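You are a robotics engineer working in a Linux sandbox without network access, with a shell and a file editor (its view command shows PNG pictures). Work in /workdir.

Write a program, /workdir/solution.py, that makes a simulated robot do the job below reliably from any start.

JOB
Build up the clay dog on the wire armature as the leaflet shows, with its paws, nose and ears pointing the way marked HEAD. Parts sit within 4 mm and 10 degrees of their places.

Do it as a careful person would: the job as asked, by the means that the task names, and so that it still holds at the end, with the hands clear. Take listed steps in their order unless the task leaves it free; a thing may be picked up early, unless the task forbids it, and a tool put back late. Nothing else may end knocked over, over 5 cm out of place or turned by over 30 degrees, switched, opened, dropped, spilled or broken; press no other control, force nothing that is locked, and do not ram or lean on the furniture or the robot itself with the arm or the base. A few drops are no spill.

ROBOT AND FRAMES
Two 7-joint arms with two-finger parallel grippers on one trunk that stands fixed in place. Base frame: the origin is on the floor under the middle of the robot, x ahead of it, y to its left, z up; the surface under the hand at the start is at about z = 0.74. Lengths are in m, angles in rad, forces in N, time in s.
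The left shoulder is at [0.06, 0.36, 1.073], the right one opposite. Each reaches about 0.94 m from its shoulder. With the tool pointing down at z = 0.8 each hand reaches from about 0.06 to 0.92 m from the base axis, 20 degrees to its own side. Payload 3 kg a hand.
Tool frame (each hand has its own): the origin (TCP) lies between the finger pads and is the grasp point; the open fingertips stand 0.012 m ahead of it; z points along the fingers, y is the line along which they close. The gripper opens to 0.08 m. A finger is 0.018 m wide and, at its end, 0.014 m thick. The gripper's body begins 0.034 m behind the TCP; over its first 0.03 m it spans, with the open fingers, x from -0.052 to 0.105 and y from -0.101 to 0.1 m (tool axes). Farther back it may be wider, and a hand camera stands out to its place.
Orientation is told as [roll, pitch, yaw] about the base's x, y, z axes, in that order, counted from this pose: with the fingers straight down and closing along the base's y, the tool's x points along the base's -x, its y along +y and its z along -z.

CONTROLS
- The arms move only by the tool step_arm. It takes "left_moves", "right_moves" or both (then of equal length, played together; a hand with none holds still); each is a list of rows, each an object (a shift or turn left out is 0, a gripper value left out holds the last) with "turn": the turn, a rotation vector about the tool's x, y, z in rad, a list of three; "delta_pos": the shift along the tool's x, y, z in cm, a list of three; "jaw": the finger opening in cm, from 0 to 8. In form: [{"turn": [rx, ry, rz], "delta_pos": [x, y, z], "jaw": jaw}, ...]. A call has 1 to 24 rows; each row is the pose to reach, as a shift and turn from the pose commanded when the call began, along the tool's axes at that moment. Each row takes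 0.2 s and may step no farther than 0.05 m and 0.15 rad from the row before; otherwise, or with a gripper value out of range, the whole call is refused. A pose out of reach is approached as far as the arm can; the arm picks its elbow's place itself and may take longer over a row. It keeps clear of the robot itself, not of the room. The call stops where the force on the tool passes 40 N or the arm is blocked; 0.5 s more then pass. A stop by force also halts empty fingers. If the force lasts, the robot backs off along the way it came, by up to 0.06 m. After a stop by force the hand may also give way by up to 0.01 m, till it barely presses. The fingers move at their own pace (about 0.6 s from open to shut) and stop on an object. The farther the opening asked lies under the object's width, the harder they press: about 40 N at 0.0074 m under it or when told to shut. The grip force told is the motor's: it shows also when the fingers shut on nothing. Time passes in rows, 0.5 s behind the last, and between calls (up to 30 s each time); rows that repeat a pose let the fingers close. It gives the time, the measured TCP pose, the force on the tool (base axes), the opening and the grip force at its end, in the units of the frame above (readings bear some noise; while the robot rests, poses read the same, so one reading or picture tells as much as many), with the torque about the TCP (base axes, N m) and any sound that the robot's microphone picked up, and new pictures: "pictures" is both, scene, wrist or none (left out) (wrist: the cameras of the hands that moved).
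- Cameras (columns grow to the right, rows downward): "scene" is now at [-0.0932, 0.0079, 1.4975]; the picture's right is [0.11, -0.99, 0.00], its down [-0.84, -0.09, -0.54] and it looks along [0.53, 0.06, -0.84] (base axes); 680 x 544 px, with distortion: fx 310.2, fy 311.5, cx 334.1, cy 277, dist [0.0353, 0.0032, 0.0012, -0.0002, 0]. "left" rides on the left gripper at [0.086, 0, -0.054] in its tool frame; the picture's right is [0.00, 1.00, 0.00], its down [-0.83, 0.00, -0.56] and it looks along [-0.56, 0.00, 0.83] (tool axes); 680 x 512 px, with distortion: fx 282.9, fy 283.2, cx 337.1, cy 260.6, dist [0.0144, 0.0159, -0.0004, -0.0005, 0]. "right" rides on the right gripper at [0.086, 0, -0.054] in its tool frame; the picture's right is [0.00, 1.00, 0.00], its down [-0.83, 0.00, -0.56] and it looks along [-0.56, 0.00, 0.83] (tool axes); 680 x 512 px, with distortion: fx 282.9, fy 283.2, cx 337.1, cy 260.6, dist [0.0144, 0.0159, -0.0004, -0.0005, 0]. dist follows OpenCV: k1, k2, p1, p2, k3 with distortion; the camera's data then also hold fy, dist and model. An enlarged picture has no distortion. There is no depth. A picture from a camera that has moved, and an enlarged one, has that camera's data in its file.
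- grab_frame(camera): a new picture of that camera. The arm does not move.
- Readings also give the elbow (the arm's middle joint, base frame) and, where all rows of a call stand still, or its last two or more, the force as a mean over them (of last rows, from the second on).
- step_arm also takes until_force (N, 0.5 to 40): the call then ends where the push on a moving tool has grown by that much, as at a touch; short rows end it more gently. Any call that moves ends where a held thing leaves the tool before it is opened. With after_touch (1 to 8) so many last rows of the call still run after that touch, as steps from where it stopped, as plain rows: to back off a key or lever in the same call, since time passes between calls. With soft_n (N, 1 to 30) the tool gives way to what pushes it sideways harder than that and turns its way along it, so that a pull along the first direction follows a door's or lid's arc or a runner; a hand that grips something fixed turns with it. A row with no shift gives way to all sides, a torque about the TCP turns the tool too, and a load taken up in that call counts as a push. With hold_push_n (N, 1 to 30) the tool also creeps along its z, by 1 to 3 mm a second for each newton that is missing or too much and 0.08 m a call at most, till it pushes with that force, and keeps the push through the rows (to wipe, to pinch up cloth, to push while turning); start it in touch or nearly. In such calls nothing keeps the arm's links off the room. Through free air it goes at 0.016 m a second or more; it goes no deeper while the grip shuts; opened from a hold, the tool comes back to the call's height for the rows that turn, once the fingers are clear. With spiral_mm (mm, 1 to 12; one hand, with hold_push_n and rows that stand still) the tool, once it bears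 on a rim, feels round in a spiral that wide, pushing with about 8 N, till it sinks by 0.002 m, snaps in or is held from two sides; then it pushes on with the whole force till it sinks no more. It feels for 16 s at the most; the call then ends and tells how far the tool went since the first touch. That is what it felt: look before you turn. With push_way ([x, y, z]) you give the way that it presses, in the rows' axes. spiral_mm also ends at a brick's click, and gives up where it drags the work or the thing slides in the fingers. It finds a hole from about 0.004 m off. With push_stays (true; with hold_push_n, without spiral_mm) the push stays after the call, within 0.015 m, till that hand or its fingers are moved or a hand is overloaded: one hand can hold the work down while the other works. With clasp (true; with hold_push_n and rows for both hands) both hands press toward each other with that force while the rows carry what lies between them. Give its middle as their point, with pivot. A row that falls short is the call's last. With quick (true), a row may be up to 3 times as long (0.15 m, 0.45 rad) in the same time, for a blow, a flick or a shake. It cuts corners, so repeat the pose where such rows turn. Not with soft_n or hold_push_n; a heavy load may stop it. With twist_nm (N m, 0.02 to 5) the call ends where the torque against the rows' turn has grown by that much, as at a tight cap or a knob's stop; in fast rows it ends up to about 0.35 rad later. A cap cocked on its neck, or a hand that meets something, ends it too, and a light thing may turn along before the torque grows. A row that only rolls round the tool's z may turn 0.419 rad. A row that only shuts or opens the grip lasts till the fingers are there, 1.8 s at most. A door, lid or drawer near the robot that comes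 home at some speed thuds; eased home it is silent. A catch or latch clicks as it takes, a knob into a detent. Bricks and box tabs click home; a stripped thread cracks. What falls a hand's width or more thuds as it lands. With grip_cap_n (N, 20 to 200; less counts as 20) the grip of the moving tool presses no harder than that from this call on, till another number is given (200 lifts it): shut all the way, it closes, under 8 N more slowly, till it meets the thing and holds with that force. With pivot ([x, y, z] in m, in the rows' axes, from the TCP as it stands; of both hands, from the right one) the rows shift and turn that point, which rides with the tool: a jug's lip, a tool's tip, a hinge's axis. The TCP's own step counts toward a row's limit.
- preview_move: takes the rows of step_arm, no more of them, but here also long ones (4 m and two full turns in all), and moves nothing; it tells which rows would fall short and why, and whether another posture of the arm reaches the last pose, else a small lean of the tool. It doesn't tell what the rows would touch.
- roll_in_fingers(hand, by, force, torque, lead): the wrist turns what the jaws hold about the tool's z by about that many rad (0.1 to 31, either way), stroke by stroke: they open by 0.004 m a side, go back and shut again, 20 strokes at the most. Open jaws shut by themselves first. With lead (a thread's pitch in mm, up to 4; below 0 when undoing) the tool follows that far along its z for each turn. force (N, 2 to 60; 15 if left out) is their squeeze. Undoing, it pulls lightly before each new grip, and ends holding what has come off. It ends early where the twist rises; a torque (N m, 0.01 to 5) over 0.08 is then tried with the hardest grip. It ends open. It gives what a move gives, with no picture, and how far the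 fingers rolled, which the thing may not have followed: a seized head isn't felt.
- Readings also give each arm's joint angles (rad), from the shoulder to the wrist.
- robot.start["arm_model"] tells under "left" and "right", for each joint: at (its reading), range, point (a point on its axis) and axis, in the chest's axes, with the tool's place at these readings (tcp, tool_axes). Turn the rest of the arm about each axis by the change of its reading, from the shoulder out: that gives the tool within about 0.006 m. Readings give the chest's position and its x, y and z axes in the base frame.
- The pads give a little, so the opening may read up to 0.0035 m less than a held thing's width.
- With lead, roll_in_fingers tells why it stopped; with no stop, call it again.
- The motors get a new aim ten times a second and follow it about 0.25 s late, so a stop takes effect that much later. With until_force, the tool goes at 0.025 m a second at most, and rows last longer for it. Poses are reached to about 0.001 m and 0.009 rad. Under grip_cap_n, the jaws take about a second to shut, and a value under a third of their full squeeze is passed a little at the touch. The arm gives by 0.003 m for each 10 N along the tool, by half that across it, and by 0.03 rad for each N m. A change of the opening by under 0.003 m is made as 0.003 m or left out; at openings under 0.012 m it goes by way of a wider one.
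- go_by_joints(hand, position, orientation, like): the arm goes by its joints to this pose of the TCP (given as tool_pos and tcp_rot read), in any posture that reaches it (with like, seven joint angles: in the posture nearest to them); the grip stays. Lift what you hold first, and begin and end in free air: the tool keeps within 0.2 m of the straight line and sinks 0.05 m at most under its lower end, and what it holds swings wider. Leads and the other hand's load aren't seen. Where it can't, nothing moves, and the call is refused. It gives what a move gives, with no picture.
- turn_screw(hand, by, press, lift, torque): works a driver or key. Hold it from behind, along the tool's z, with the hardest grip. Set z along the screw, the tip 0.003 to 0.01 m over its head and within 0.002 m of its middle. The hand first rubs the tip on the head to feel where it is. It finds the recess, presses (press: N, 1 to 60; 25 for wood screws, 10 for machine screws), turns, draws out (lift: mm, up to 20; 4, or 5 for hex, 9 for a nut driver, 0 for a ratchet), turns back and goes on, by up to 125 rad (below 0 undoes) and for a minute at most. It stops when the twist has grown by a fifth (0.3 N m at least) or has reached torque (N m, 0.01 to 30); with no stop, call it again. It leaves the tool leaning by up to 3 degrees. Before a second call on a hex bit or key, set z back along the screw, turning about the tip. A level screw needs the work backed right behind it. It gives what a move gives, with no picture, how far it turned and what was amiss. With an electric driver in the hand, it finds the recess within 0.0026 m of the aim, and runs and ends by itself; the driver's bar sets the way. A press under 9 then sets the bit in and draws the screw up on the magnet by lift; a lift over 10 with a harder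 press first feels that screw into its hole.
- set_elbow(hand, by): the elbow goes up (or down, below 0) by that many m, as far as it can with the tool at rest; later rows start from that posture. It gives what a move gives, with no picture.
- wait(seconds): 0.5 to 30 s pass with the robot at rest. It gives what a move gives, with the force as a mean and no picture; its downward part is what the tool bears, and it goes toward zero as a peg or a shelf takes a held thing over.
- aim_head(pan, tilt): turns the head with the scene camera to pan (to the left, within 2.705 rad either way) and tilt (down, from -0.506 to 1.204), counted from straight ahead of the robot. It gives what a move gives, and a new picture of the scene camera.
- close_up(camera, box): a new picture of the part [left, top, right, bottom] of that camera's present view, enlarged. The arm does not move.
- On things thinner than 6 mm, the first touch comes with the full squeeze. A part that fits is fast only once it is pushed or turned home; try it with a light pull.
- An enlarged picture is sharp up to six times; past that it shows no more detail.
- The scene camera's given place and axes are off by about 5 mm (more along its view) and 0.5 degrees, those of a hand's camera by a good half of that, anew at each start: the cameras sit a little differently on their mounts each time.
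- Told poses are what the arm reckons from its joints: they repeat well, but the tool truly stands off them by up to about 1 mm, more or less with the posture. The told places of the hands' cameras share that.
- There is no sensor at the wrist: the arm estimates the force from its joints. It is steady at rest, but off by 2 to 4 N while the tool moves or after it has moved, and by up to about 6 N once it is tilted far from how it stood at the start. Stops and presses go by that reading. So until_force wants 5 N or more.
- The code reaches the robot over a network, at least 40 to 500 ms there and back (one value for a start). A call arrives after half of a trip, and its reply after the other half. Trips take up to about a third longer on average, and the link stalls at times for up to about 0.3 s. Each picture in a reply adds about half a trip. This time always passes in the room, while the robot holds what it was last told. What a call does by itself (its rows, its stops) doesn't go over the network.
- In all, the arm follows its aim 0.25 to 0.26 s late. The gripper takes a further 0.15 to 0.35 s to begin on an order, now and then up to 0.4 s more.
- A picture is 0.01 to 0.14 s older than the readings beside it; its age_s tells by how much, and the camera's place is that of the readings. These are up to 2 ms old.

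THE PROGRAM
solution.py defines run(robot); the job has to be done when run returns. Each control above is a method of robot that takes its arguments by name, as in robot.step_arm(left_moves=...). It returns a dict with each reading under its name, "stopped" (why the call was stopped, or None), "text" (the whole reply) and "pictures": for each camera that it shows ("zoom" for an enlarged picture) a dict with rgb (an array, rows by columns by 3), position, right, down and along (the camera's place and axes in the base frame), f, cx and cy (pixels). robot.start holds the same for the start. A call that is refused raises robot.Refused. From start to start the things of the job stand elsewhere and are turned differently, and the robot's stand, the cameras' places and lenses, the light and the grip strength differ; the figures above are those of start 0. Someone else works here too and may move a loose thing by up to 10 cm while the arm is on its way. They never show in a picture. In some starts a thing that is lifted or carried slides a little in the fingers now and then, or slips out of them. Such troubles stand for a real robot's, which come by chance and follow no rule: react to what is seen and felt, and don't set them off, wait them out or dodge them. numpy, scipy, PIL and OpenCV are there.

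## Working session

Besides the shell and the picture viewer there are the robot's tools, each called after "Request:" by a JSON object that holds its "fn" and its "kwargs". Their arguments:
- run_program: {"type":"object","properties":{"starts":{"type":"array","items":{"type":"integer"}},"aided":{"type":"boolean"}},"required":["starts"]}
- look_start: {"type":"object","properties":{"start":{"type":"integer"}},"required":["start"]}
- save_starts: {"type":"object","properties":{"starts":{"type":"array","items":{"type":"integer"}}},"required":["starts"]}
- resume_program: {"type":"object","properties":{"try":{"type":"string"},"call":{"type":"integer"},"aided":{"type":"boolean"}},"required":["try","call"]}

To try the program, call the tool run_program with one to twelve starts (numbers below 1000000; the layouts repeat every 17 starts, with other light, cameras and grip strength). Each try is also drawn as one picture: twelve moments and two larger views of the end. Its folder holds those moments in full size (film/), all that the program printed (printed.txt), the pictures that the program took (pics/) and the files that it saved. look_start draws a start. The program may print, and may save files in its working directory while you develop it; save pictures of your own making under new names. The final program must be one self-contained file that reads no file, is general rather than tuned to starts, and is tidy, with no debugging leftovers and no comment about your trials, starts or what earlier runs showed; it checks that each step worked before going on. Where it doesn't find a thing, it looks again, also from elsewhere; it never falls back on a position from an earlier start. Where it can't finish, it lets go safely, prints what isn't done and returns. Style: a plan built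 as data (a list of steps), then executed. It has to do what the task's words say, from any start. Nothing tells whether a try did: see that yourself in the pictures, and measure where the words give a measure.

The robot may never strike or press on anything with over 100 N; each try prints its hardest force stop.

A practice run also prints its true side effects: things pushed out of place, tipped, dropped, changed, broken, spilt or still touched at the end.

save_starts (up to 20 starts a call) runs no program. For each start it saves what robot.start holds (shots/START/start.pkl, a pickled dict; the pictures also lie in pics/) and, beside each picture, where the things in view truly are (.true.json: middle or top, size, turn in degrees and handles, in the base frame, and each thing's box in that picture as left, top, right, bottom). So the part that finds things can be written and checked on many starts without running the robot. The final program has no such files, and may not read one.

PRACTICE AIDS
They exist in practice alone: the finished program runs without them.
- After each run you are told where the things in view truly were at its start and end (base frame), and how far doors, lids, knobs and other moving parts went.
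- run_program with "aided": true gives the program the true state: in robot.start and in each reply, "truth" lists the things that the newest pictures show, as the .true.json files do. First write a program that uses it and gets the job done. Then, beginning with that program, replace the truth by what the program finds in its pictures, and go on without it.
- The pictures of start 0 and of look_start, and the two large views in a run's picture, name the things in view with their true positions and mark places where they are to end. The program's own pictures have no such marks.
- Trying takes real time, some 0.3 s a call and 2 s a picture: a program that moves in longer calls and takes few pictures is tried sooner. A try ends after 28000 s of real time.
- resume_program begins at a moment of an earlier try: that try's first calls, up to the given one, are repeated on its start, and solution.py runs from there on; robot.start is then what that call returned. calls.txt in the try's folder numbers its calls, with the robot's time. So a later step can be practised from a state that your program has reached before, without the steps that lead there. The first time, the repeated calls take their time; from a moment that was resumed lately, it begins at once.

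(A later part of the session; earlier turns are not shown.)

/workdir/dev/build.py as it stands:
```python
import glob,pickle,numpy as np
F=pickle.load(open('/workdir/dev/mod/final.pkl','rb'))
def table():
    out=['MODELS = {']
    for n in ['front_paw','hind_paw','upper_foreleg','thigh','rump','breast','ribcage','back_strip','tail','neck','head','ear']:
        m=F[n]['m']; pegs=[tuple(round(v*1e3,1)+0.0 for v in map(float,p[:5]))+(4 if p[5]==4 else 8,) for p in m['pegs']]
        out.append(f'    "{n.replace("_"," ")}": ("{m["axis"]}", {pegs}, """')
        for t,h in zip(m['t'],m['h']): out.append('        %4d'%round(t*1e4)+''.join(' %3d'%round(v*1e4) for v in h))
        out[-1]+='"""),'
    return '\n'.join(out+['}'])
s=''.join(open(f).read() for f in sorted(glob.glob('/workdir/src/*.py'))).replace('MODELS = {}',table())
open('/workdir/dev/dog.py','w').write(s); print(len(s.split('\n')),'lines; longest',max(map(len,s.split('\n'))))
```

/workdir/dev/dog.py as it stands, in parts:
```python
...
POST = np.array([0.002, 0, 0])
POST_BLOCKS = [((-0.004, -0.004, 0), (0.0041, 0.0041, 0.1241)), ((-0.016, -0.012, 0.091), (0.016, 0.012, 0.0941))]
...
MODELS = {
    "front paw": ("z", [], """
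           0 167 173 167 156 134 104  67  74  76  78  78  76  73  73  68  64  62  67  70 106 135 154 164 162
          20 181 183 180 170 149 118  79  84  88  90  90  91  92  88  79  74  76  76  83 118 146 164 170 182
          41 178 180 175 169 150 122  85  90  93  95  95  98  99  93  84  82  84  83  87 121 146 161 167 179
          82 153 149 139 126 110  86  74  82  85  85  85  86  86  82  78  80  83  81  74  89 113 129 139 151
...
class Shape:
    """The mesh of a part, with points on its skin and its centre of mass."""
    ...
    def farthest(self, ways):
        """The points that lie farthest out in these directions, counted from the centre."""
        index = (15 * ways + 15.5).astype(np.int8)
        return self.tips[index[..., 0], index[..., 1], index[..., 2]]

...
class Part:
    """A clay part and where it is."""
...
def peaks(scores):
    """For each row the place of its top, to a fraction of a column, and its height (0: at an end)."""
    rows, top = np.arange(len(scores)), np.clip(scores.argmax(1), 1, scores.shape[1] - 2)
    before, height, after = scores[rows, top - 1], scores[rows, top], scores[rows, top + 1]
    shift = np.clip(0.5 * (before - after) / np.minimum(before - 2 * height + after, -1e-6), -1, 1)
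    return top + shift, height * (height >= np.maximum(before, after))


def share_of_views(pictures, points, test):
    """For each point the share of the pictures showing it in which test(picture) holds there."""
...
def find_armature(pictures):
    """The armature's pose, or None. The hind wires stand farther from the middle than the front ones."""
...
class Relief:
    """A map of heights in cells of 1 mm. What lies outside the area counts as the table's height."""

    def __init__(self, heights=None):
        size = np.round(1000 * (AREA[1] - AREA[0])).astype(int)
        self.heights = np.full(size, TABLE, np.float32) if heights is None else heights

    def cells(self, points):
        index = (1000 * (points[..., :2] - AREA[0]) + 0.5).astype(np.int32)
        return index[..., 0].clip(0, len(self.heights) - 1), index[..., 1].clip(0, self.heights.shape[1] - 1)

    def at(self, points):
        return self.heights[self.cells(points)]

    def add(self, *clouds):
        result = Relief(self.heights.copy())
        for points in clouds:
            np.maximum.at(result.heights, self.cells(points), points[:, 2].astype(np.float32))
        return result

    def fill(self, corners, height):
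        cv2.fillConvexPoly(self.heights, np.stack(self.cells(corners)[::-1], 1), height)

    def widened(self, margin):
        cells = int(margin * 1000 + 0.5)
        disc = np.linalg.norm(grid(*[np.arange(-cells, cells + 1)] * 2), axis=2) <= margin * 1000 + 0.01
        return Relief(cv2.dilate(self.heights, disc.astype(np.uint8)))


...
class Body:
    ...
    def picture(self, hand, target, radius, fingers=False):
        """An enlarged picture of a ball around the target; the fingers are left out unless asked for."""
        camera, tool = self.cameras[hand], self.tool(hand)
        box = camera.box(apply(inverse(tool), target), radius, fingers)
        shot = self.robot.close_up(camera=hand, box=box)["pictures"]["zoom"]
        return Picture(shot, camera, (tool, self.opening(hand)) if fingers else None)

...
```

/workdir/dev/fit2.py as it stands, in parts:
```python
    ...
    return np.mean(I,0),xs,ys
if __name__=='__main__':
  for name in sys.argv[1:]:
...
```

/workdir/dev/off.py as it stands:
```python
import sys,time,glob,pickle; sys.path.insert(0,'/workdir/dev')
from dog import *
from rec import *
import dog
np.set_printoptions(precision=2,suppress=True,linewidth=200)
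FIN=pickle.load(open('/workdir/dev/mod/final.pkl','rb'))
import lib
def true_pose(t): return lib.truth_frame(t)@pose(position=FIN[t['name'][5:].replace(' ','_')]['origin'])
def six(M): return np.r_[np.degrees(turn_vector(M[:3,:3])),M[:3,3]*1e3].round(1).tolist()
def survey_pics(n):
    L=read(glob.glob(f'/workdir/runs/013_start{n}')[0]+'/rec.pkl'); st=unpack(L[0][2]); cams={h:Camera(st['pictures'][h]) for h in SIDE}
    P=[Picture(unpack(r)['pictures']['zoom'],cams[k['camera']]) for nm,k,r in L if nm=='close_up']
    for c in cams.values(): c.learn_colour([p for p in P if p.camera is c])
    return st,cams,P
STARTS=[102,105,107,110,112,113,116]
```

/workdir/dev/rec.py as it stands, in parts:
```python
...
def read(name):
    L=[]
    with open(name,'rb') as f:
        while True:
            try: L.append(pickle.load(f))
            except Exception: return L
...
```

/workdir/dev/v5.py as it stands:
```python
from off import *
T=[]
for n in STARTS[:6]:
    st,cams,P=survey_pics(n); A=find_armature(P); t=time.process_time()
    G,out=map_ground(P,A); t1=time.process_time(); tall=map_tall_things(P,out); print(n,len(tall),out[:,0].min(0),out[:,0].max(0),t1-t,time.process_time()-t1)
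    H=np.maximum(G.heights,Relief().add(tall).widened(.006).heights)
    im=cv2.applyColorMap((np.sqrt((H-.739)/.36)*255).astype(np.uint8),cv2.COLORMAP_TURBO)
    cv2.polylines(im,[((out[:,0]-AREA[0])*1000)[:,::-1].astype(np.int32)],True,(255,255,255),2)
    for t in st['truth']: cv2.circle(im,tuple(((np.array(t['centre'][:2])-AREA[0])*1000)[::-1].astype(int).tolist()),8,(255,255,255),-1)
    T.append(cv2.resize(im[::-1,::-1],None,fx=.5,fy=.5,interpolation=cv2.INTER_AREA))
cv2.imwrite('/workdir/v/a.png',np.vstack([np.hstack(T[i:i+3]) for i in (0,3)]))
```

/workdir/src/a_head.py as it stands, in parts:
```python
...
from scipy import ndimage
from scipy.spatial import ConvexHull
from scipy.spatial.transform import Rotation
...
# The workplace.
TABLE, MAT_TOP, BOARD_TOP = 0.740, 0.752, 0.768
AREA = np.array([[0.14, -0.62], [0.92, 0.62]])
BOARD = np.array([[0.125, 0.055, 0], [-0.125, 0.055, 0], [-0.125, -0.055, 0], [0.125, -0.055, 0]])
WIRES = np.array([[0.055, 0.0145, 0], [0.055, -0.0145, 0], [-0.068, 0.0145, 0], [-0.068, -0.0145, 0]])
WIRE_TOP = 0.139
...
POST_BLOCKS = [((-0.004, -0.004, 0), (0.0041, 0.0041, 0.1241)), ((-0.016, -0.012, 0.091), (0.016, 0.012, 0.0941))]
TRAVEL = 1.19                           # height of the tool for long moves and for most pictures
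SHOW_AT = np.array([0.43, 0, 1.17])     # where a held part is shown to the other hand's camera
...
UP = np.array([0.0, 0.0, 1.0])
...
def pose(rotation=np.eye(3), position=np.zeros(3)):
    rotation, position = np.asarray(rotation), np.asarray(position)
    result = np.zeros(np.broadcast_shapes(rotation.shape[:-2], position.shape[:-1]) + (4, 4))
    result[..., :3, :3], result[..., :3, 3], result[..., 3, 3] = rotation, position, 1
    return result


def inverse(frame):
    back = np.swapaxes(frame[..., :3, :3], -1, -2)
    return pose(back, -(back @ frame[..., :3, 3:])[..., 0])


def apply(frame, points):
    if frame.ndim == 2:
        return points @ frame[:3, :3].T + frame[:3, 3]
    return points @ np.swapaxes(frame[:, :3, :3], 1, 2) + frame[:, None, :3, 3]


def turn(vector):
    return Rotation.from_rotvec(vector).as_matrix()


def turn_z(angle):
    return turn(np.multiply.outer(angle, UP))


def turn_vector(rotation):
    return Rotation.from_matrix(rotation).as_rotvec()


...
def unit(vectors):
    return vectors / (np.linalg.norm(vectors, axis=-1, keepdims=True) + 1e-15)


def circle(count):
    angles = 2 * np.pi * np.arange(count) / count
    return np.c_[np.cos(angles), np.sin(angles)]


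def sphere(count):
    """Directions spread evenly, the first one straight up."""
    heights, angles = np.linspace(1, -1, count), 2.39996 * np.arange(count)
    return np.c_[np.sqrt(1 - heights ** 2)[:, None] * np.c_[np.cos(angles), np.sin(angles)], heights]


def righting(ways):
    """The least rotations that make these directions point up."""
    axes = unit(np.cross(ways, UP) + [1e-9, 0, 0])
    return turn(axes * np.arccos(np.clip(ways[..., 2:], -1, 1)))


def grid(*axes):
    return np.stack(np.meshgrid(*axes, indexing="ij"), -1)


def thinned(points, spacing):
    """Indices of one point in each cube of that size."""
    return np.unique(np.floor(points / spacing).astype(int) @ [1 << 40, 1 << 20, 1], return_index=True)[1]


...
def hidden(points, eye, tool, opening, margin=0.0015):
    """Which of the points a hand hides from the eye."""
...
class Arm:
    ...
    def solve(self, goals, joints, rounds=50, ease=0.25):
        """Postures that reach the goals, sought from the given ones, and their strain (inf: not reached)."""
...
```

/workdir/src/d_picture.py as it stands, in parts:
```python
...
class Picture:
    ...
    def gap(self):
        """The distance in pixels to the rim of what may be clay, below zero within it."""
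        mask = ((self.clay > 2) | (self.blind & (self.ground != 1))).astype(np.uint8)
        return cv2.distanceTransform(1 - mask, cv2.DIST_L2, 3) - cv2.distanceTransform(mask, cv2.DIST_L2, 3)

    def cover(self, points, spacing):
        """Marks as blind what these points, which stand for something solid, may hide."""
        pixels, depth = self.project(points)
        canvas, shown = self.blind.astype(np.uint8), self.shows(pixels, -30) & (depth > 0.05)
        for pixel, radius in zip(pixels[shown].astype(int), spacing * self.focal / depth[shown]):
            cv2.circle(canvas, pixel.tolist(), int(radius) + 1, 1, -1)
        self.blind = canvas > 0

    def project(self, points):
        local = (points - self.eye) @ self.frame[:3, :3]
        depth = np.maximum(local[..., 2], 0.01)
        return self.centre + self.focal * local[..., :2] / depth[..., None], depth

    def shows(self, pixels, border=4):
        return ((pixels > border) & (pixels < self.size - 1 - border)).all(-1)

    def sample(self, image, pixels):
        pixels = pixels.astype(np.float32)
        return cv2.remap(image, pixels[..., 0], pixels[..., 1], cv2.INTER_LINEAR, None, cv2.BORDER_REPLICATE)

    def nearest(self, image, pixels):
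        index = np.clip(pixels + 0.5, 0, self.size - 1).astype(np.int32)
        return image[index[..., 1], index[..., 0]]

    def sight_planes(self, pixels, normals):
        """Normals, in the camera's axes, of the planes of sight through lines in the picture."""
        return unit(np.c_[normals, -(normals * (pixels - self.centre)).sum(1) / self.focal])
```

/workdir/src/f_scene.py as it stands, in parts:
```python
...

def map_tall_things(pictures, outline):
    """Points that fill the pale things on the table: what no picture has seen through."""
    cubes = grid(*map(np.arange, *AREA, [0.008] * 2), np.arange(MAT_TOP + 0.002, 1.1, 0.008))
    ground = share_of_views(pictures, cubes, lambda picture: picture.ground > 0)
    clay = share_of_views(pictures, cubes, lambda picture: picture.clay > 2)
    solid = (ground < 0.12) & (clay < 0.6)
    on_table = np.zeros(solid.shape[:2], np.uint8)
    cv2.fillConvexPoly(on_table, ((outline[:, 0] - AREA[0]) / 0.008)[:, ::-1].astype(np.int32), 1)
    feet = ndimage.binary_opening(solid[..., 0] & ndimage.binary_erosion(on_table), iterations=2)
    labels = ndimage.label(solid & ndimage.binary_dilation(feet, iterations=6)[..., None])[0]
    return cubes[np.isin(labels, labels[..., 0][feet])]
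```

View /workdir/v/a.png

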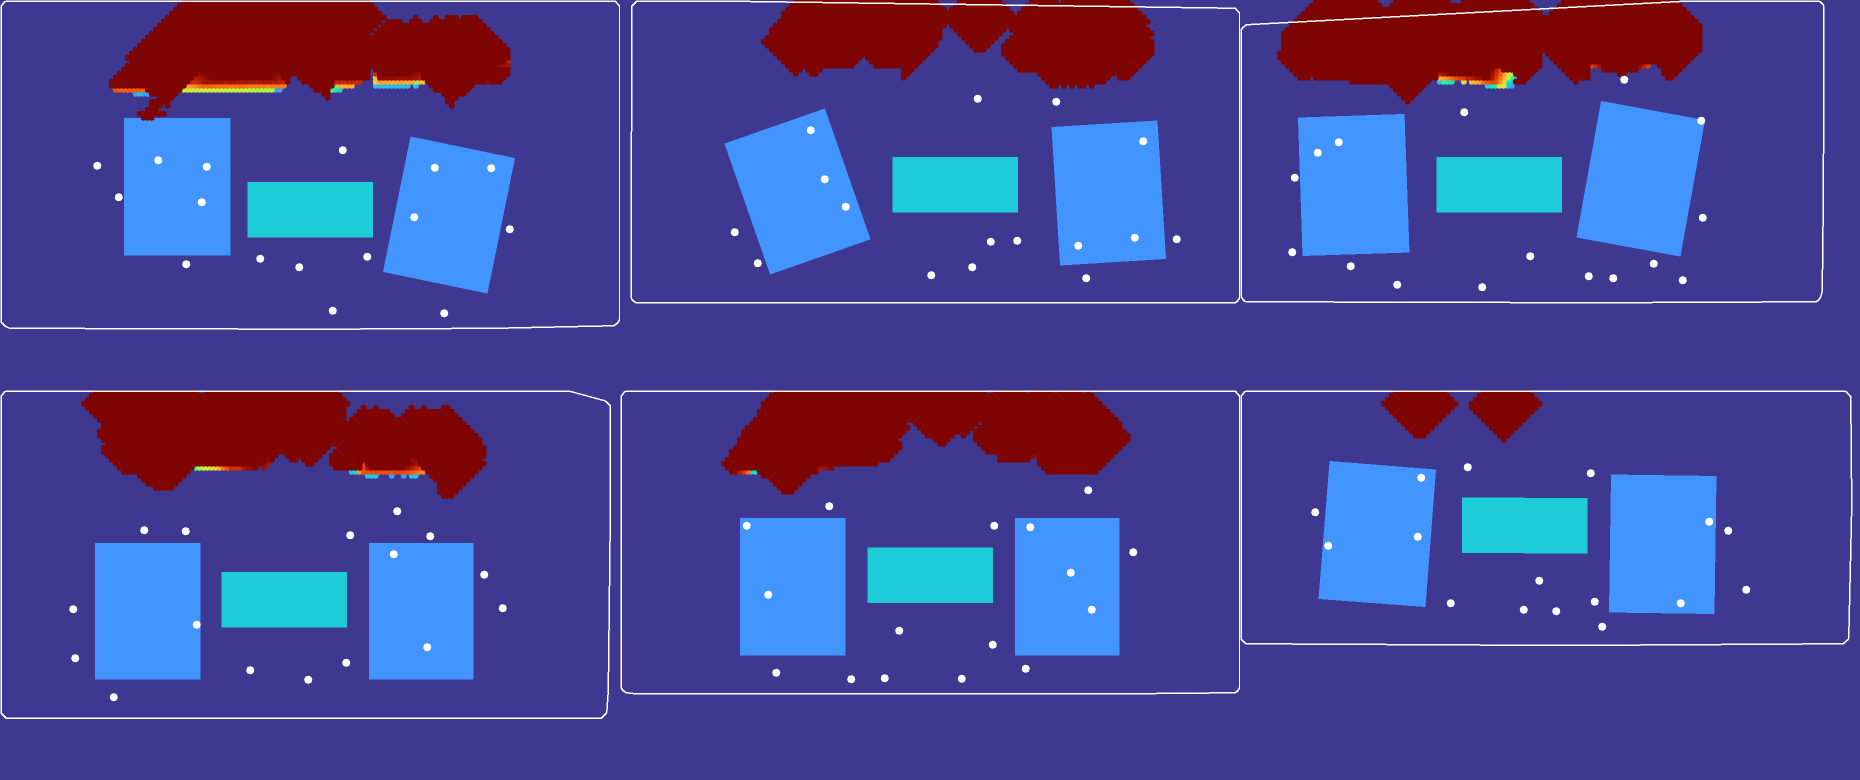

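View /workdir/start0/pics/000_scene.png

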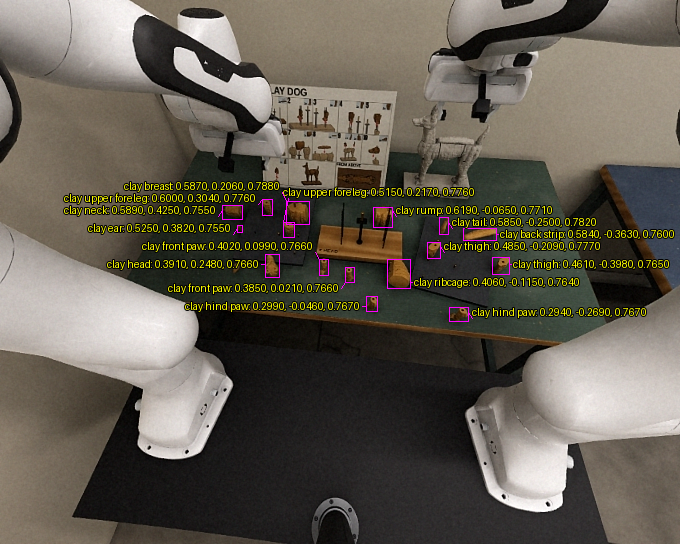

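```bash
cd /workdir && python3 - <<'E'
s=open('src/f_scene.py').read()
a=s.index('def map_tall_things')
s=s[:a]+'''def map_tall_things(pictures, outline):
    """Points that fill the pale things on the table: what no picture has seen through."""
    cubes = grid(*map(np.arange, *AREA, [0.008] * 2), np.arange(MAT_TOP + 0.002, TALLEST, 0.008))

    def is_solid(points):
        ground = share_of_views(pictures, points, lambda picture: picture.ground > 0)
        return (ground < 0.12) & (share_of_views(pictures, points, lambda picture: picture.clay > 2) < 0.6)
    corners = cv2.convexHull(np.vstack([outline, outline + np.float32([0.4, 0])]))[:, 0]
    table = cv2.fillConvexPoly(np.zeros(cubes.shape[:2]), ((corners - AREA[0]) / 0.008)[:, ::-1].astype(int), 1)
    feet = ndimage.binary_opening(is_solid(cubes[:, :, 0]) & ndimage.binary_erosion(table), np.ones((4, 4)))
    columns = cubes[ndimage.binary_dilation(feet)]
    return columns[is_solid(columns)]
'''
open('src/f_scene.py','w').write(s)
s=open('src/a_head.py').read()
s=s.replace("TABLE, MAT_TOP, BOARD_TOP = 0.740, 0.752, 0.768","TABLE, MAT_TOP, BOARD_TOP, TALLEST = 0.740, 0.752, 0.768, 1.07").replace("[0.92, 0.62]","[0.98, 0.62]")
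open('src/a_head.py','w').write(s)
E
python3 dev/build.py; cd dev; python3 v5.py; python3 - <<'E'
from off import *
# armature close look from an earlier run
import os
print(sorted(os.listdir('/workdir/runs/012_start40/pics'))[:14])
E
```

```text
920 lines; longest 118
102 66295 [ 0.26 -0.62] [0.97 0.62] 1.3494501570000002 0.348657142
105 52771 [ 0.31 -0.62] [0.98 0.6 ] 1.1648175950000006 0.25810637699999983
107 66259 [ 0.31 -0.55] [0.98 0.62] 1.1336917189999998 0.29403529899999903
110 48967 [ 0.26 -0.6 ] [0.98 0.62] 1.116870059 0.25182060100000037
112 63398 [ 0.31 -0.62] [0.98 0.62] 1.1343869000000009 0.30660296399999964
113 31859 [ 0.41 -0.6 ] [0.98 0.62] 1.154057262000002 0.14850358099999994
['000_left.json', '000_left.png', '000_right.json', '000_right.png', '000_scene.json', '000_scene.png', '006_scene.json', '006_scene.png', '010_left.json', '010_left.png', '011_zoom.json', '011_zoom.png', '015_zoom.json', '015_zoom.png']
```

View /workdir/v/a.png

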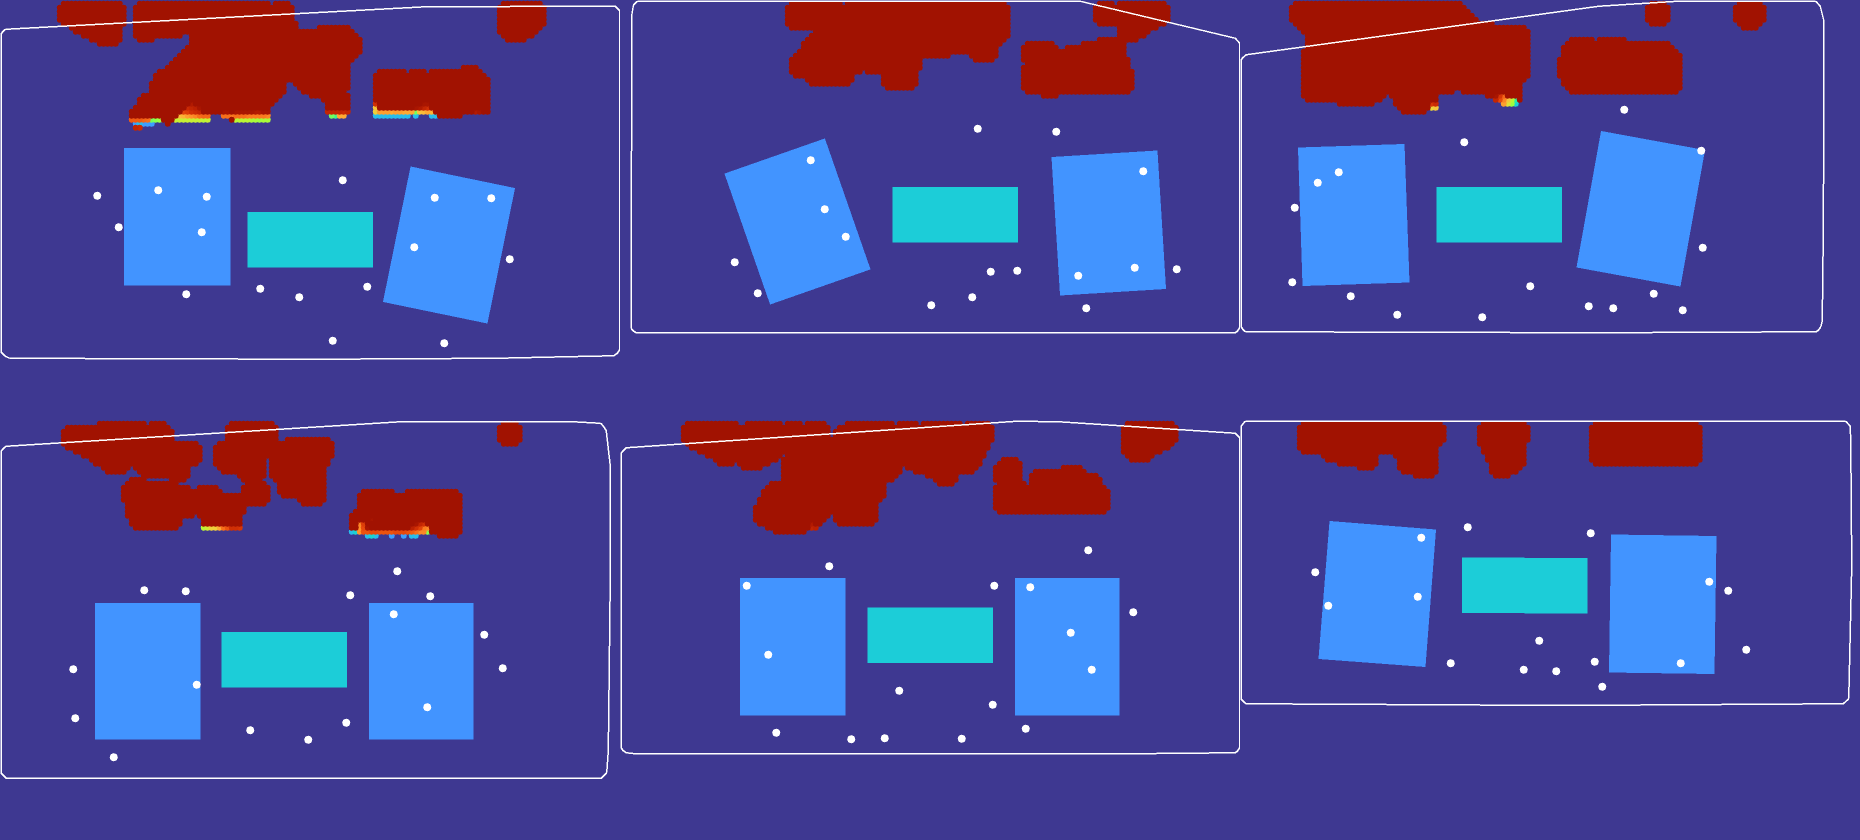

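```bash
cd /workdir/dev && python3 - <<'E'
from off import *
import json
T=[]
for n in [102,110,112]:
    st,cams,P=survey_pics(n); A=find_armature(P); X=apply(A,np.array([.002,0,.085]))
    c=[p for p in P if p.shows(p.project(X)[0],70)]; c.sort(key=lambda p:-p.focal/p.project(X)[1]*np.hypot(*p.frame[:2,2]))
    row=[]
    for p in c[:4]:
        u=p.project(X)[0]; k=4; M=np.array([[k,0,220-k*u[0]],[0,k,220-k*u[1]]]); im=cv2.warpAffine(p.rgb,M,(440,440),flags=cv2.INTER_CUBIC); im=(255*(im/255)**.6).astype(np.uint8)
        for lo,hi in POST_BLOCKS:
            C=grid(*np.array([lo,hi]).T).reshape(-1,3)+POST
            for q in p.project(apply(A,C))[0]: cv2.circle(im,tuple(((q-u)*k+220).astype(int).tolist()),2,(255,0,255),-1)
        row.append(im)
    T.append(np.hstack(row))
cv2.imwrite('/workdir/v/b.png',np.vstack(T)[...,::-1])
E
```

```text
(no output)
```

View /workdir/v/b.png

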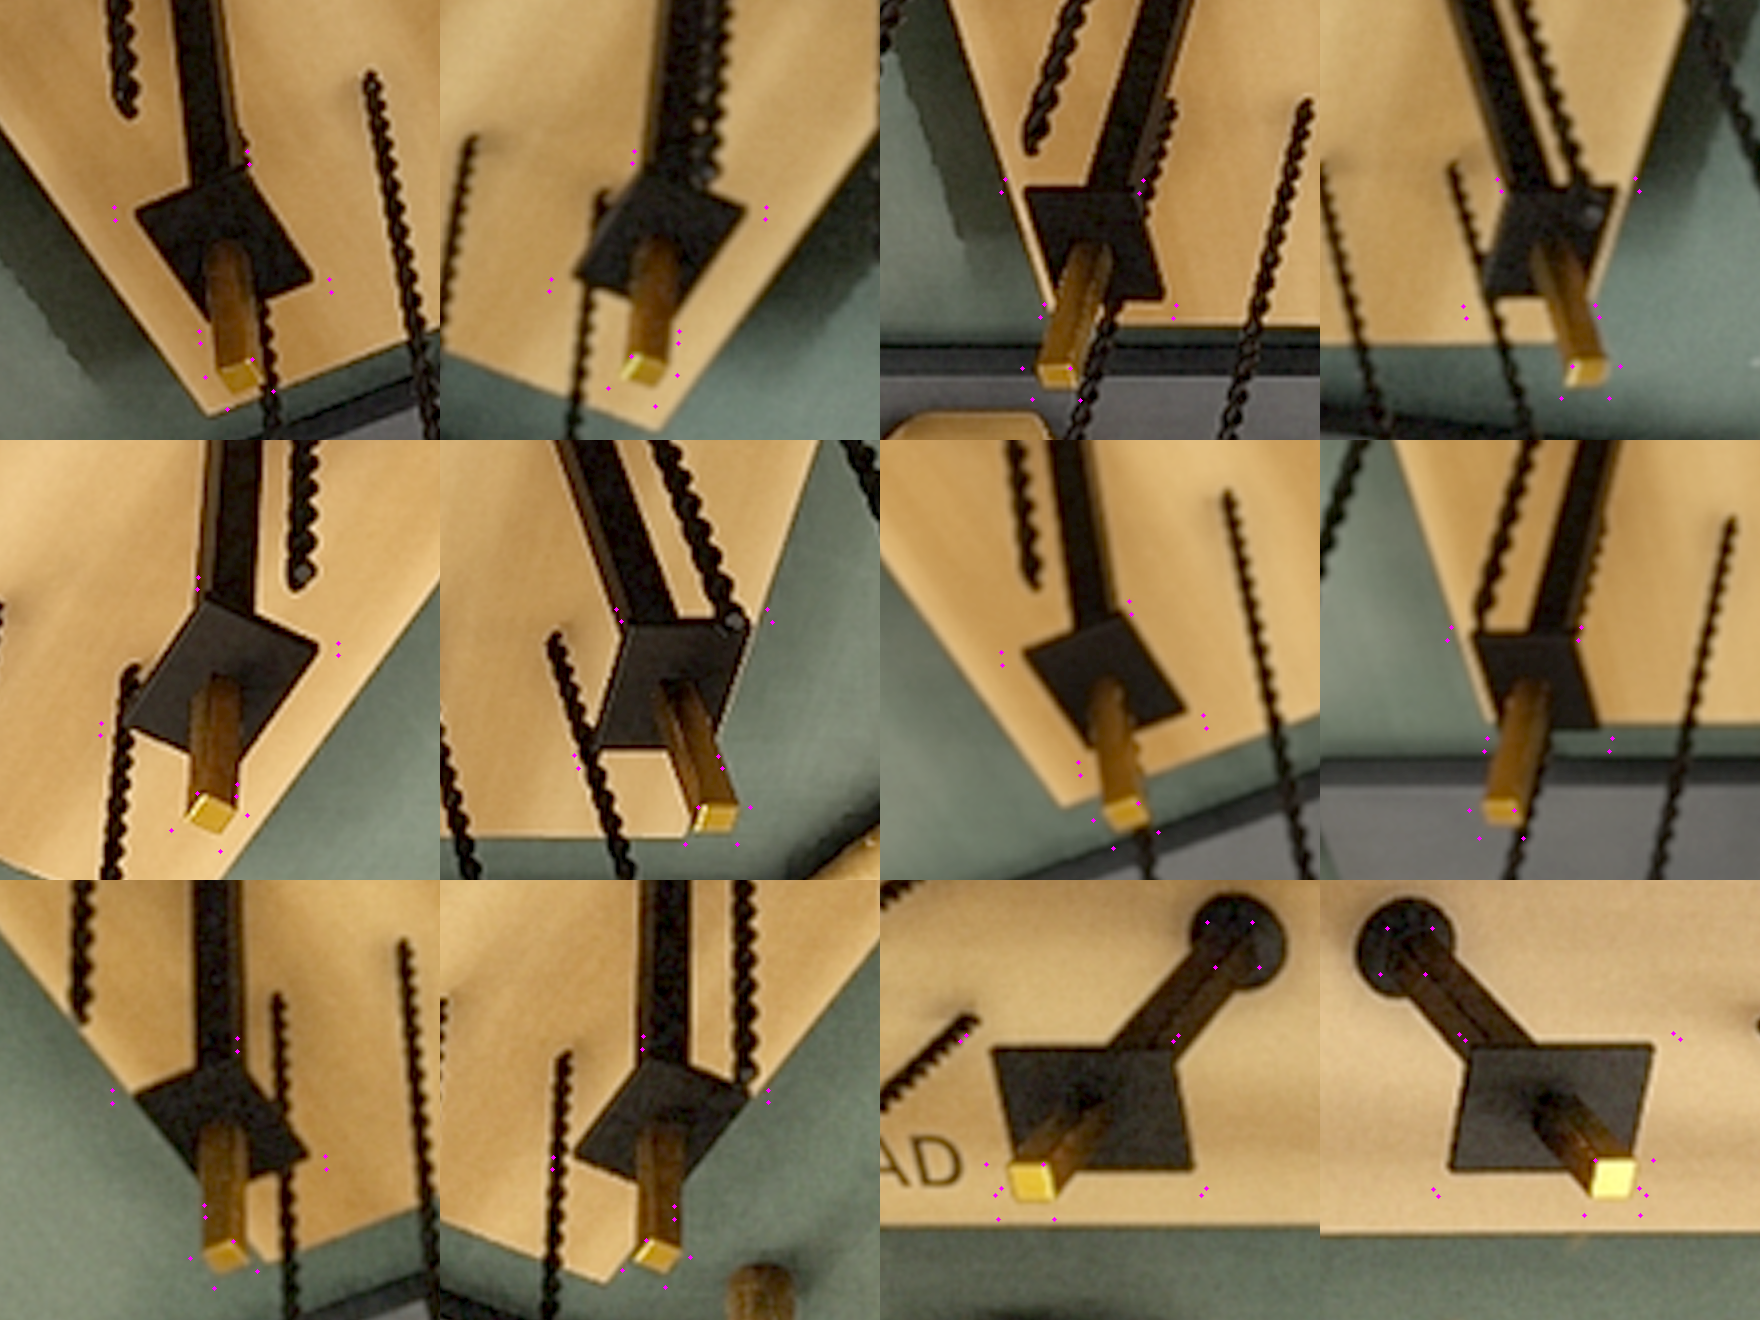

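```bash
cd /workdir && python3 - <<'E'
s=open('src/a_head.py').read()
a=s.index('POST_BLOCKS'); b=s.index('TRAVEL = ')
s=s[:a]+"POST_BLOCKS = [(0.004, 0.004, 0, 0.091), (0.013, 0.01, 0.091, 0.094), (0.003, 0.003, 0.094, 0.124)]\n"+s[b:]
open('src/a_head.py','w').write(s)
s=open('src/d_picture.py').read()
a=s.index('    def cover'); b=s.index('    def project')
s=s[:a]+'''    def cover(self, points):
        """Marks as blind what a convex thing with these points may hide."""
        pixels, depth = self.project(points)
        if (depth > 0.03).sum() > 2:
            outline = cv2.convexHull(pixels[depth > 0.03].astype(np.int32))
            self.blind |= cv2.fillConvexPoly(np.zeros(self.blind.shape, np.uint8), outline, 1) > 0

'''+s[b:]
s=s.replace('''mask = ((self.clay > 2) | (self.blind & (self.ground != 1))).astype(np.uint8)''','''mask = ((self.clay > 2) | self.blind).astype(np.uint8)''')
open('src/d_picture.py','w').write(s)
E
cat > src/f_scene.py <<'E'


# ------------------------------------------------------------------------------------------- scene

class Relief:
    """A map of heights in cells of 1 mm."""

    def __init__(self, heights):
        self.heights = heights

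    def cells(self, points):
        index = (1000 * (points[..., :2] - AREA[0]) + 0.5).astype(np.int32)
        return index[..., 0].clip(0, len(self.heights) - 1), index[..., 1].clip(0, self.heights.shape[1] - 1)

    def at(self, points):
        return self.heights[self.cells(points)]

    def plus(self, *clouds):
        heights = self.heights.copy()
        for points in clouds:
            np.maximum.at(heights, self.cells(points), points[:, 2].astype(np.float32))
        return Relief(heights)

    def fill(self, corners, height):
        cv2.fillConvexPoly(self.heights, cv2.convexHull(np.stack(self.cells(corners)[::-1], 1)), height)

    def widened(self, margin):
        steps = np.arange(-int(1000 * margin), int(1000 * margin) + 1)
        disc = np.linalg.norm(grid(steps, steps), axis=2) <= 1000 * margin
        return Relief(cv2.dilate(self.heights, disc.astype(np.uint8)))


def armature_blocks(margin=0.0):
    """Points on the bottom and top of each wire and of each piece of the post."""
    blocks = [(foot, 0.0013, 0.0013, 0, WIRE_TOP) for foot in WIRES] + [(POST, *block) for block in POST_BLOCKS]
    return [foot + grid(np.linspace(-1, 1, 20) * (x + margin), np.linspace(-1, 1, 20) * (y + margin),
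                        [bottom - margin, top + margin]).reshape(-1, 3) for foot, x, y, bottom, top in blocks]


class Scene:
    """What is known of the table: the fixed things, the loose parts and the parts already built in."""

    def __init__(self, pictures, armature, shapes):
        self.armature, self.shapes = armature, shapes
        self.loose, self.built, self.strays, self.tall = [], [], np.zeros((0, 3)), []
        self.ground = Relief(np.full(np.round(1000 * (AREA[1] - AREA[0])).astype(int), TABLE, np.float32))
        cells = grid(*map(np.arange, *AREA, [0.003] * 2), [TABLE + 0.006])[:, :, 0]

        def patches(test, share):
            labels, count = ndimage.label(ndimage.binary_opening(share_of_views(pictures, cells, test) > share,
                                                                 np.ones((5, 5))))
            return [cells[labels == label][:, :2].astype(np.float32) for label in range(1, count + 1)]
        self.edge = cv2.convexHull(max(patches(lambda picture: picture.ground > 0, 0.7), key=len))
        for patch in patches(lambda picture: picture.ground == 2, 0.5):
            middle, size, angle = cv2.minAreaRect(patch)
            if min(size) > 0.06 and self.room(middle) > 0:
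                self.ground.fill(cv2.boxPoints((middle, (size[0] + 0.005, size[1] + 0.005), angle)), MAT_TOP)
        self.ground.fill(apply(armature, BOARD), BOARD_TOP)
        for patch in patches(lambda picture: picture.ground == 0, 0.8):
            patch = patch[[self.room(spot) > -0.005 or self.room(spot - [0.2, 0]) > 0 for spot in patch]]
            spots = np.c_[patch, np.full(len(patch), TABLE)]
            if len(patch) > 150 and share_of_views(pictures, spots, lambda picture: picture.clay > 2).mean() < 0.3:
                self.ground.fill(patch, TALLEST)
                corners = cv2.convexHull(patch)[:, 0]
                self.tall.append(np.array([[*corner, z] for corner in corners for z in np.linspace(TABLE, TALLEST, 9)]))

    def room(self, spot):
        """How far a spot lies within the table's edge."""
        return cv2.pointPolygonTest(self.edge, (float(spot[0]), float(spot[1])), True)

    def relief(self, without=None):
        """The heights of everything, with one loose part left out."""
        skins = [part.skin for part in self.loose + self.built if part is not without]
        return self.ground.plus(self.strays, apply(self.armature, np.vstack(armature_blocks())), *skins)

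    def mark_blind(self, picture):
        for points in self.tall + [apply(self.armature, block) for block in armature_blocks(0.002)]:
            picture.cover(points)
        picture.blind &= picture.ground != 1

    def carve(self, pictures, low, high):
        """The small cubes off the board, between two corners, that look like clay in all the pictures."""
        cells = grid(*map(np.arange, low, high, [0.003] * 2), [0]).reshape(-1, 3)
        cells[:, 2] = self.ground.widened(0.003).at(cells)
        cells = cells[cells[:, 2] < BOARD_TOP - 0.001].astype(np.float32)
        found = []
        for height in np.arange(TABLE + 0.003, TABLE + 0.095, 0.003):
            cubes = cells[cells[:, 2] < height - 0.002] * [1, 1, 0] + height * UP
            free, clay = np.zeros((2, len(cubes)), int)
            for picture in pictures:
                pixels, depth = picture.project(cubes)
                shown = picture.shows(pixels)
                free += shown & (picture.nearest(picture.gap, pixels) * depth > 0.001 * picture.focal)
                clay += shown & (picture.nearest(picture.clay, pixels) > 2)
                cubes, free, clay = cubes[free < 2], free[free < 2], clay[free < 2]
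            found.append(cubes[clay >= 3 + 5 * free])
        return np.vstack(found)

    def survey(self, pictures, low, high):
        """Finds anew the loose parts between two corners, and the pins and whatever else is there."""
        def within(points, margin=0.0):
            return ((points[..., :2] > low + margin) & (points[..., :2] < high - margin)).all(-1)
        for picture in pictures:
            self.mark_blind(picture)
        cubes = self.carve(pictures, low - 0.03, high + 0.03)
        self.loose = [part for part in self.loose if not within(part.centre)]
        for part in self.loose:
            cubes = apart_from(part, cubes)
        self.strays, pending = self.strays[~within(self.strays)], lumps(cubes)
        while pending:
            lump = pending.pop()
            if not within(lump).any():
                continue
            part = recognise(lump, pictures, self.shapes.values(), self.ground)
            if part is None or len(apart_from(part, lump)) > 0.95 * len(lump):
                self.strays = np.vstack([self.strays, lump[within(lump)] + 0.001 * UP])
            else:
                self.loose.append(part)
                pending += lumps(apart_from(part, lump))
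E
cat > src/e_fit.py <<'E'


# ------------------------------------------------------------------------------------ finding parts

def outline_errors(shape, picture, frame, reach, on_clay):
    """The outline points for which an edge is found, the planes of sight through those edges, and
    the counts of points in sight and of points where there is plainly no clay."""
    points, pixels, normals = shape.outline(picture, frame)
    visible = picture.shows(pixels, 6)
    if picture.screen:
        visible &= ~hidden(points, picture.eye, *picture.screen)
    visible &= ~picture.nearest(picture.blind, pixels)
    if not visible.any():
        return np.zeros((0, 3)), np.zeros((0, 3)), 0, 0
    points, pixels, normals = points[visible], pixels[visible], normals[visible]
    scale = picture.focal / picture.project(points)[1].mean()
    steps = np.arange(-int(reach * scale) - 6, int(reach * scale) + 7)
    spots, along = pixels[:, None] + steps[:, None] * normals[:, None], normals[:, None, ::-1] * [1.2, -1.2]
    profiles = sum(picture.sample(picture.clay, spots + side * along) for side in (-1, 0, 1)) / 3
    drops = -ndimage.gaussian_filter1d(profiles, 1.0, order=1)[:, 4:-4]
    drops *= (profiles[:, :-8] > 2) & (profiles[:, 8:] < 0.3 * profiles[:, :-8])
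    column, strength = peaks(drops * np.exp(-(steps[4:-4] / steps[-1]) ** 2))
    edges = pixels + (column + steps[4])[:, None] * normals
    planes = picture.sight_planes(edges, normals) @ picture.frame[:3, :3].T
    empty = picture.nearest(picture.clay, pixels - 0.0012 * scale * normals) < 0
    return points[strength > 2], planes[strength > 2], len(points), empty.sum()


def fit_part(shape, pictures, frame, reaches=(0.005, 0.003, 0.002, 0.001, 0.001), spread=(0.3, 0.01), on_clay=False):
    """Fits a part's outline to the pictures. The frame is given in the pictures' holder."""
    spread = np.r_[np.repeat(spread, 3), [0.0007] * 3, [0.0004] * 3 * len(pictures)]
    state, placed = np.zeros(len(spread)), [picture.frame for picture in pictures]
    centred = frame @ pose(position=shape.centre)
    for reach in reaches:
        hessian, gradient, agreeing, count = np.diag(spread ** -2.0), state / spread ** 2, 0, 0
        for index, picture in enumerate(pictures):
            own = slice(9 + 3 * index, 12 + 3 * index)
            middle = pose(position=-state[6:9] - state[own]) @ picture.holder @ centred @ pose(turn(state[:3]), state[3:6])
            points, planes, seen, empty = outline_errors(shape, picture, middle @ pose(position=-shape.centre), reach, on_clay)
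            errors, local = ((points - picture.eye) * planes).sum(1), planes @ middle[:3, :3]
            rates = np.zeros((len(errors), len(state)))
            rates[:, :9] = np.c_[np.cross(apply(inverse(middle), points), local), local, -planes]
            rates[:, own] = -planes
            weighted = rates.T / (1 + (3 * errors / reach) ** 2) / 0.0005 ** 2
            hessian, gradient = hessian + weighted @ rates, gradient + weighted @ errors
            agreeing, count = agreeing + np.exp(-(errors / 0.0006) ** 2).sum() - empty, count + seen
        state -= np.linalg.solve(hessian, gradient)
    return Part(shape, centred @ pose(turn(state[:3]), state[3:6]) @ pose(position=-shape.centre), agreeing / max(count, 20))


def rough_fits(shape, pictures, seed, ground):
    """Tries a part in all orientations at a spot. Gives the best few poses, each with its misfit."""
    rotations = (turn_z(np.arange(14) * np.pi / 7)[:, None] @ righting(sphere(56))).reshape(-1, 3, 3)
    centres = np.tile(seed, (len(rotations), 1))
    centres[:, 2] = ground.at(seed) - (shape.farthest(-rotations[:, 2]) * rotations[:, 2]).sum(1)
    ways = np.vstack([circle(12) @ righting(unit(picture.eye - seed))[:2] for picture in pictures])
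    for softness, keep in [(0.01, 784), (0.006, 150), (0.004, 60), (0.002, 40), (0.0015, 25), (0.001, 25)]:
        arms = shape.farthest(ways @ rotations) @ np.swapaxes(rotations, 1, 2)
        errors = []
        for picture, points in zip(pictures, np.split(centres[:, None] + arms, len(pictures), 1)):
            pixels, depth = picture.project(points)
            errors.append(picture.nearest(picture.gap, pixels) * depth / picture.focal)
        errors = np.hstack(errors)
        misfit = (np.minimum(np.abs(errors), 2 * softness) + np.clip(errors, 0, 4 * softness)).mean(1)
        kept = np.argsort(misfit)[:keep]
        rates = np.dstack([np.cross(arms[kept], ways), np.tile(ways, (len(kept), 1, 1))])
        weighted = np.swapaxes(rates, 1, 2) / (1 + (errors[kept, None] / softness) ** 2)
        damping = np.diag([3e-4] * 3 + [1] * 3)
        change = -np.linalg.solve(weighted @ rates + damping, weighted @ errors[kept, :, None])[..., 0]
        rotations, centres = turn(change[:, :3]) @ rotations[kept], centres[kept] + change[:, 3:]
    fits = []
    for rotation, centre, value in zip(rotations, centres, misfit[kept]):
        if all(np.sum(rotation * frame[:3, :3]) < 2.8 for _, _, frame in fits):
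            fits.append((value, shape, pose(rotation, centre - rotation @ shape.centre)))
    return fits[:5]


def best_views(pictures, points, count=7):
    """The pictures that show the points best, from directions far apart."""
    middle, chosen = points.mean(0), []
    options = [(picture, unit(picture.eye - middle)) for picture in pictures
               if picture.shows(picture.project(points)[0]).mean() > 0.97
               and picture.nearest(picture.blind, picture.project(points)[0]).mean() < 0.3]
    while options and len(chosen) < count:
        merits = [picture.focal / picture.project(middle)[1]
                  * min([np.linalg.norm(way - other) for _, other in chosen] + [0.7]) for picture, way in options]
        chosen.append(options.pop(int(np.argmax(merits))))
    return [picture for picture, _ in chosen]


def recognise(lump, pictures, shapes, ground):
    """The part that best explains a lump of cubes, or a piece of it; None if no part does."""
    volume, views, best = len(lump) * 0.003 ** 3, best_views(pictures, lump), None
    shapes = [shape for shape in shapes if shape.volume < 1.1 * volume]
    if len(views) < 2 or not shapes:
        return None
    pieces = [lump[np.linalg.norm(lump - spot, axis=1) < 0.03].mean(0) for spot in lump[thinned(lump, 0.03)]]
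    for seeds in ([lump.mean(0)], np.array(pieces)[thinned(np.array(pieces) * [1, 1, 0], 0.015)]):
        fits = [fit for seed in seeds for shape in shapes for fit in rough_fits(shape, views, seed, ground)]
        for misfit, shape, frame in sorted(fits, key=lambda fit: fit[0])[:6]:
            part = fit_part(shape, views, frame)
            if best is None or part.match > best.match:
                best = part
        if best.match > 0.55:
            break
    return best if best.match > 0.4 else None


def lumps(cubes):
    """Groups of cubes that touch, the largest last."""
    if not len(cubes):
        return []
    index = tuple(np.round((cubes - cubes.min(0)) / 0.003).astype(int).T)
    filled = np.zeros(np.max(index, 1) + 1, bool)
    filled[index] = True
    labels = ndimage.label(filled)[0][index]
    return sorted((cubes[labels == label] for label in np.unique(labels)), key=len)


def apart_from(part, cubes):
    """The cubes that are neither in a part nor close beside, over or under it."""
    return cubes[cKDTree(part.skin[:, :2]).query(cubes[:, :2], distance_upper_bound=0.005)[0] > 0.005]
E
sed -i 's/from scipy.spatial import ConvexHull/from scipy.spatial import ConvexHull, cKDTree/' src/a_head.py
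python3 dev/build.py; cd dev; cat > v6.py <<'E'
from off import *
SH={n:Shape(n) for n in MODELS}
def report(S,truth):
    used=set(); line=[]; worst=[0,0]
    for t in truth:
        F=true_pose(t); n=t['name'][5:]; c=apply(F,SH[n].centre); p=min(S.loose,key=lambda p:np.linalg.norm(p.centre-c)); d=np.linalg.norm(p.centre-c)*1e3
        if d>20: line.append(f'MISSING {n} {c}'); continue
        used.add(id(p)); a=np.degrees(np.linalg.norm(turn_vector(F[:3,:3].T@p.frame[:3,:3])))
        if p.shape.name!=n or a>6 or d>2.5 or p.match<.6: line.append(f'{n} as {p.shape.name} {d:.1f}mm {a:.0f}deg m{p.match:.2f} tilt{t["tilt"]}')
        else: worst=np.maximum(worst,[d,a])
    print('  worst ok',worst,line,'extra',[(p.shape.name,p.centre,round(p.match,2)) for p in S.loose if id(p) not in used],'strays',len(S.strays))
if __name__=='__main__':
  T=[]
  for n in [int(a) for a in sys.argv[1:]] or STARTS:
    st,cams,P=survey_pics(n); A=find_armature(P); t=time.process_time()
    S=Scene(P,A,SH); t1=time.process_time(); S.survey(P,AREA[0]+.03,AREA[1]-.03); print(n,len(S.loose),'%.1f %.1f'%(t1-t,time.process_time()-t1))
    report(S,st['truth']); pickle.dump((S,{k:v for k,v in st.items() if k!='pictures'}),open(f'/tmp/scene{n}.pkl','wb'))
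    H=S.relief().widened(.0015).heights
    im=cv2.applyColorMap((np.sqrt((H-.739)/.36)*255).astype(np.uint8),cv2.COLORMAP_TURBO)
    cv2.polylines(im,[((S.edge[:,0]-AREA[0])*1000)[:,::-1].astype(np.int32)],True,(255,255,255),2)
    im[S.ground.cells(S.strays)]=255
    T.append(cv2.resize(im[::-1,::-1][:720],None,fx=.75,fy=.75,interpolation=cv2.INTER_AREA))
  T+=[T[0]*0]*(len(T)%2); cv2.imwrite('/workdir/v/a.png',np.vstack([np.hstack(T[i:i+2]) for i in range(0,len(T),2)]))
E
time python3 v6.py 102 107
```

```text
1089 lines; longest 127
102 10 0.9 12.2
  worst ok [2.42 3.59] ['front paw as front paw 2.8mm 1deg m0.69 tilt0', 'MISSING front paw [0.38 0.02 0.76]', 'hind paw as front paw 4.3mm 8deg m0.42 tilt0', 'MISSING hind paw [ 0.3  -0.05  0.77]', 'MISSING thigh [ 0.46 -0.4   0.77]', 'MISSING thigh [ 0.48 -0.21  0.78]', 'breast as breast 3.8mm 1deg m0.60 tilt0', 'MISSING rump [ 0.62 -0.06  0.76]', 'MISSING ribcage [ 0.4  -0.12  0.76]', 'MISSING back strip [ 0.58 -0.36  0.76]', 'neck as neck 11.3mm 93deg m0.58 tilt94', 'tail as tail 2.5mm 7deg m0.75 tilt0', 'head as head 5.0mm 15deg m0.57 tilt15', 'ear as ear 2.4mm 90deg m0.53 tilt0'] extra [('ear', array([0.38, 0.35, 0.74]), np.float64(0.64))] strays 13362
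107 10 0.8 12.1
  worst ok [2.46 3.37] ['front paw as front paw 2.6mm 1deg m0.74 tilt0', 'hind paw as hind paw 2.0mm 92deg m0.65 tilt90', 'MISSING upper foreleg [0.56 0.51 0.77]', 'thigh as thigh 10.8mm 179deg m0.75 tilt180', 'MISSING thigh [ 0.39 -0.21  0.75]', 'MISSING breast [0.35 0.13 0.77]', 'MISSING rump [0.41 0.04 0.76]', 'MISSING ribcage [ 0.48 -0.31  0.77]', 'back strip as back strip 3.0mm 5deg m0.58 tilt0', 'neck as neck 2.6mm 2deg m0.61 tilt0', 'MISSING tail [ 0.36 -0.13  0.76]', 'head as head 2.1mm 1deg m0.54 tilt0'] extra [] strays 16178
real	0m28.103s
user	0m27.877s
sys	0m1.032s
```

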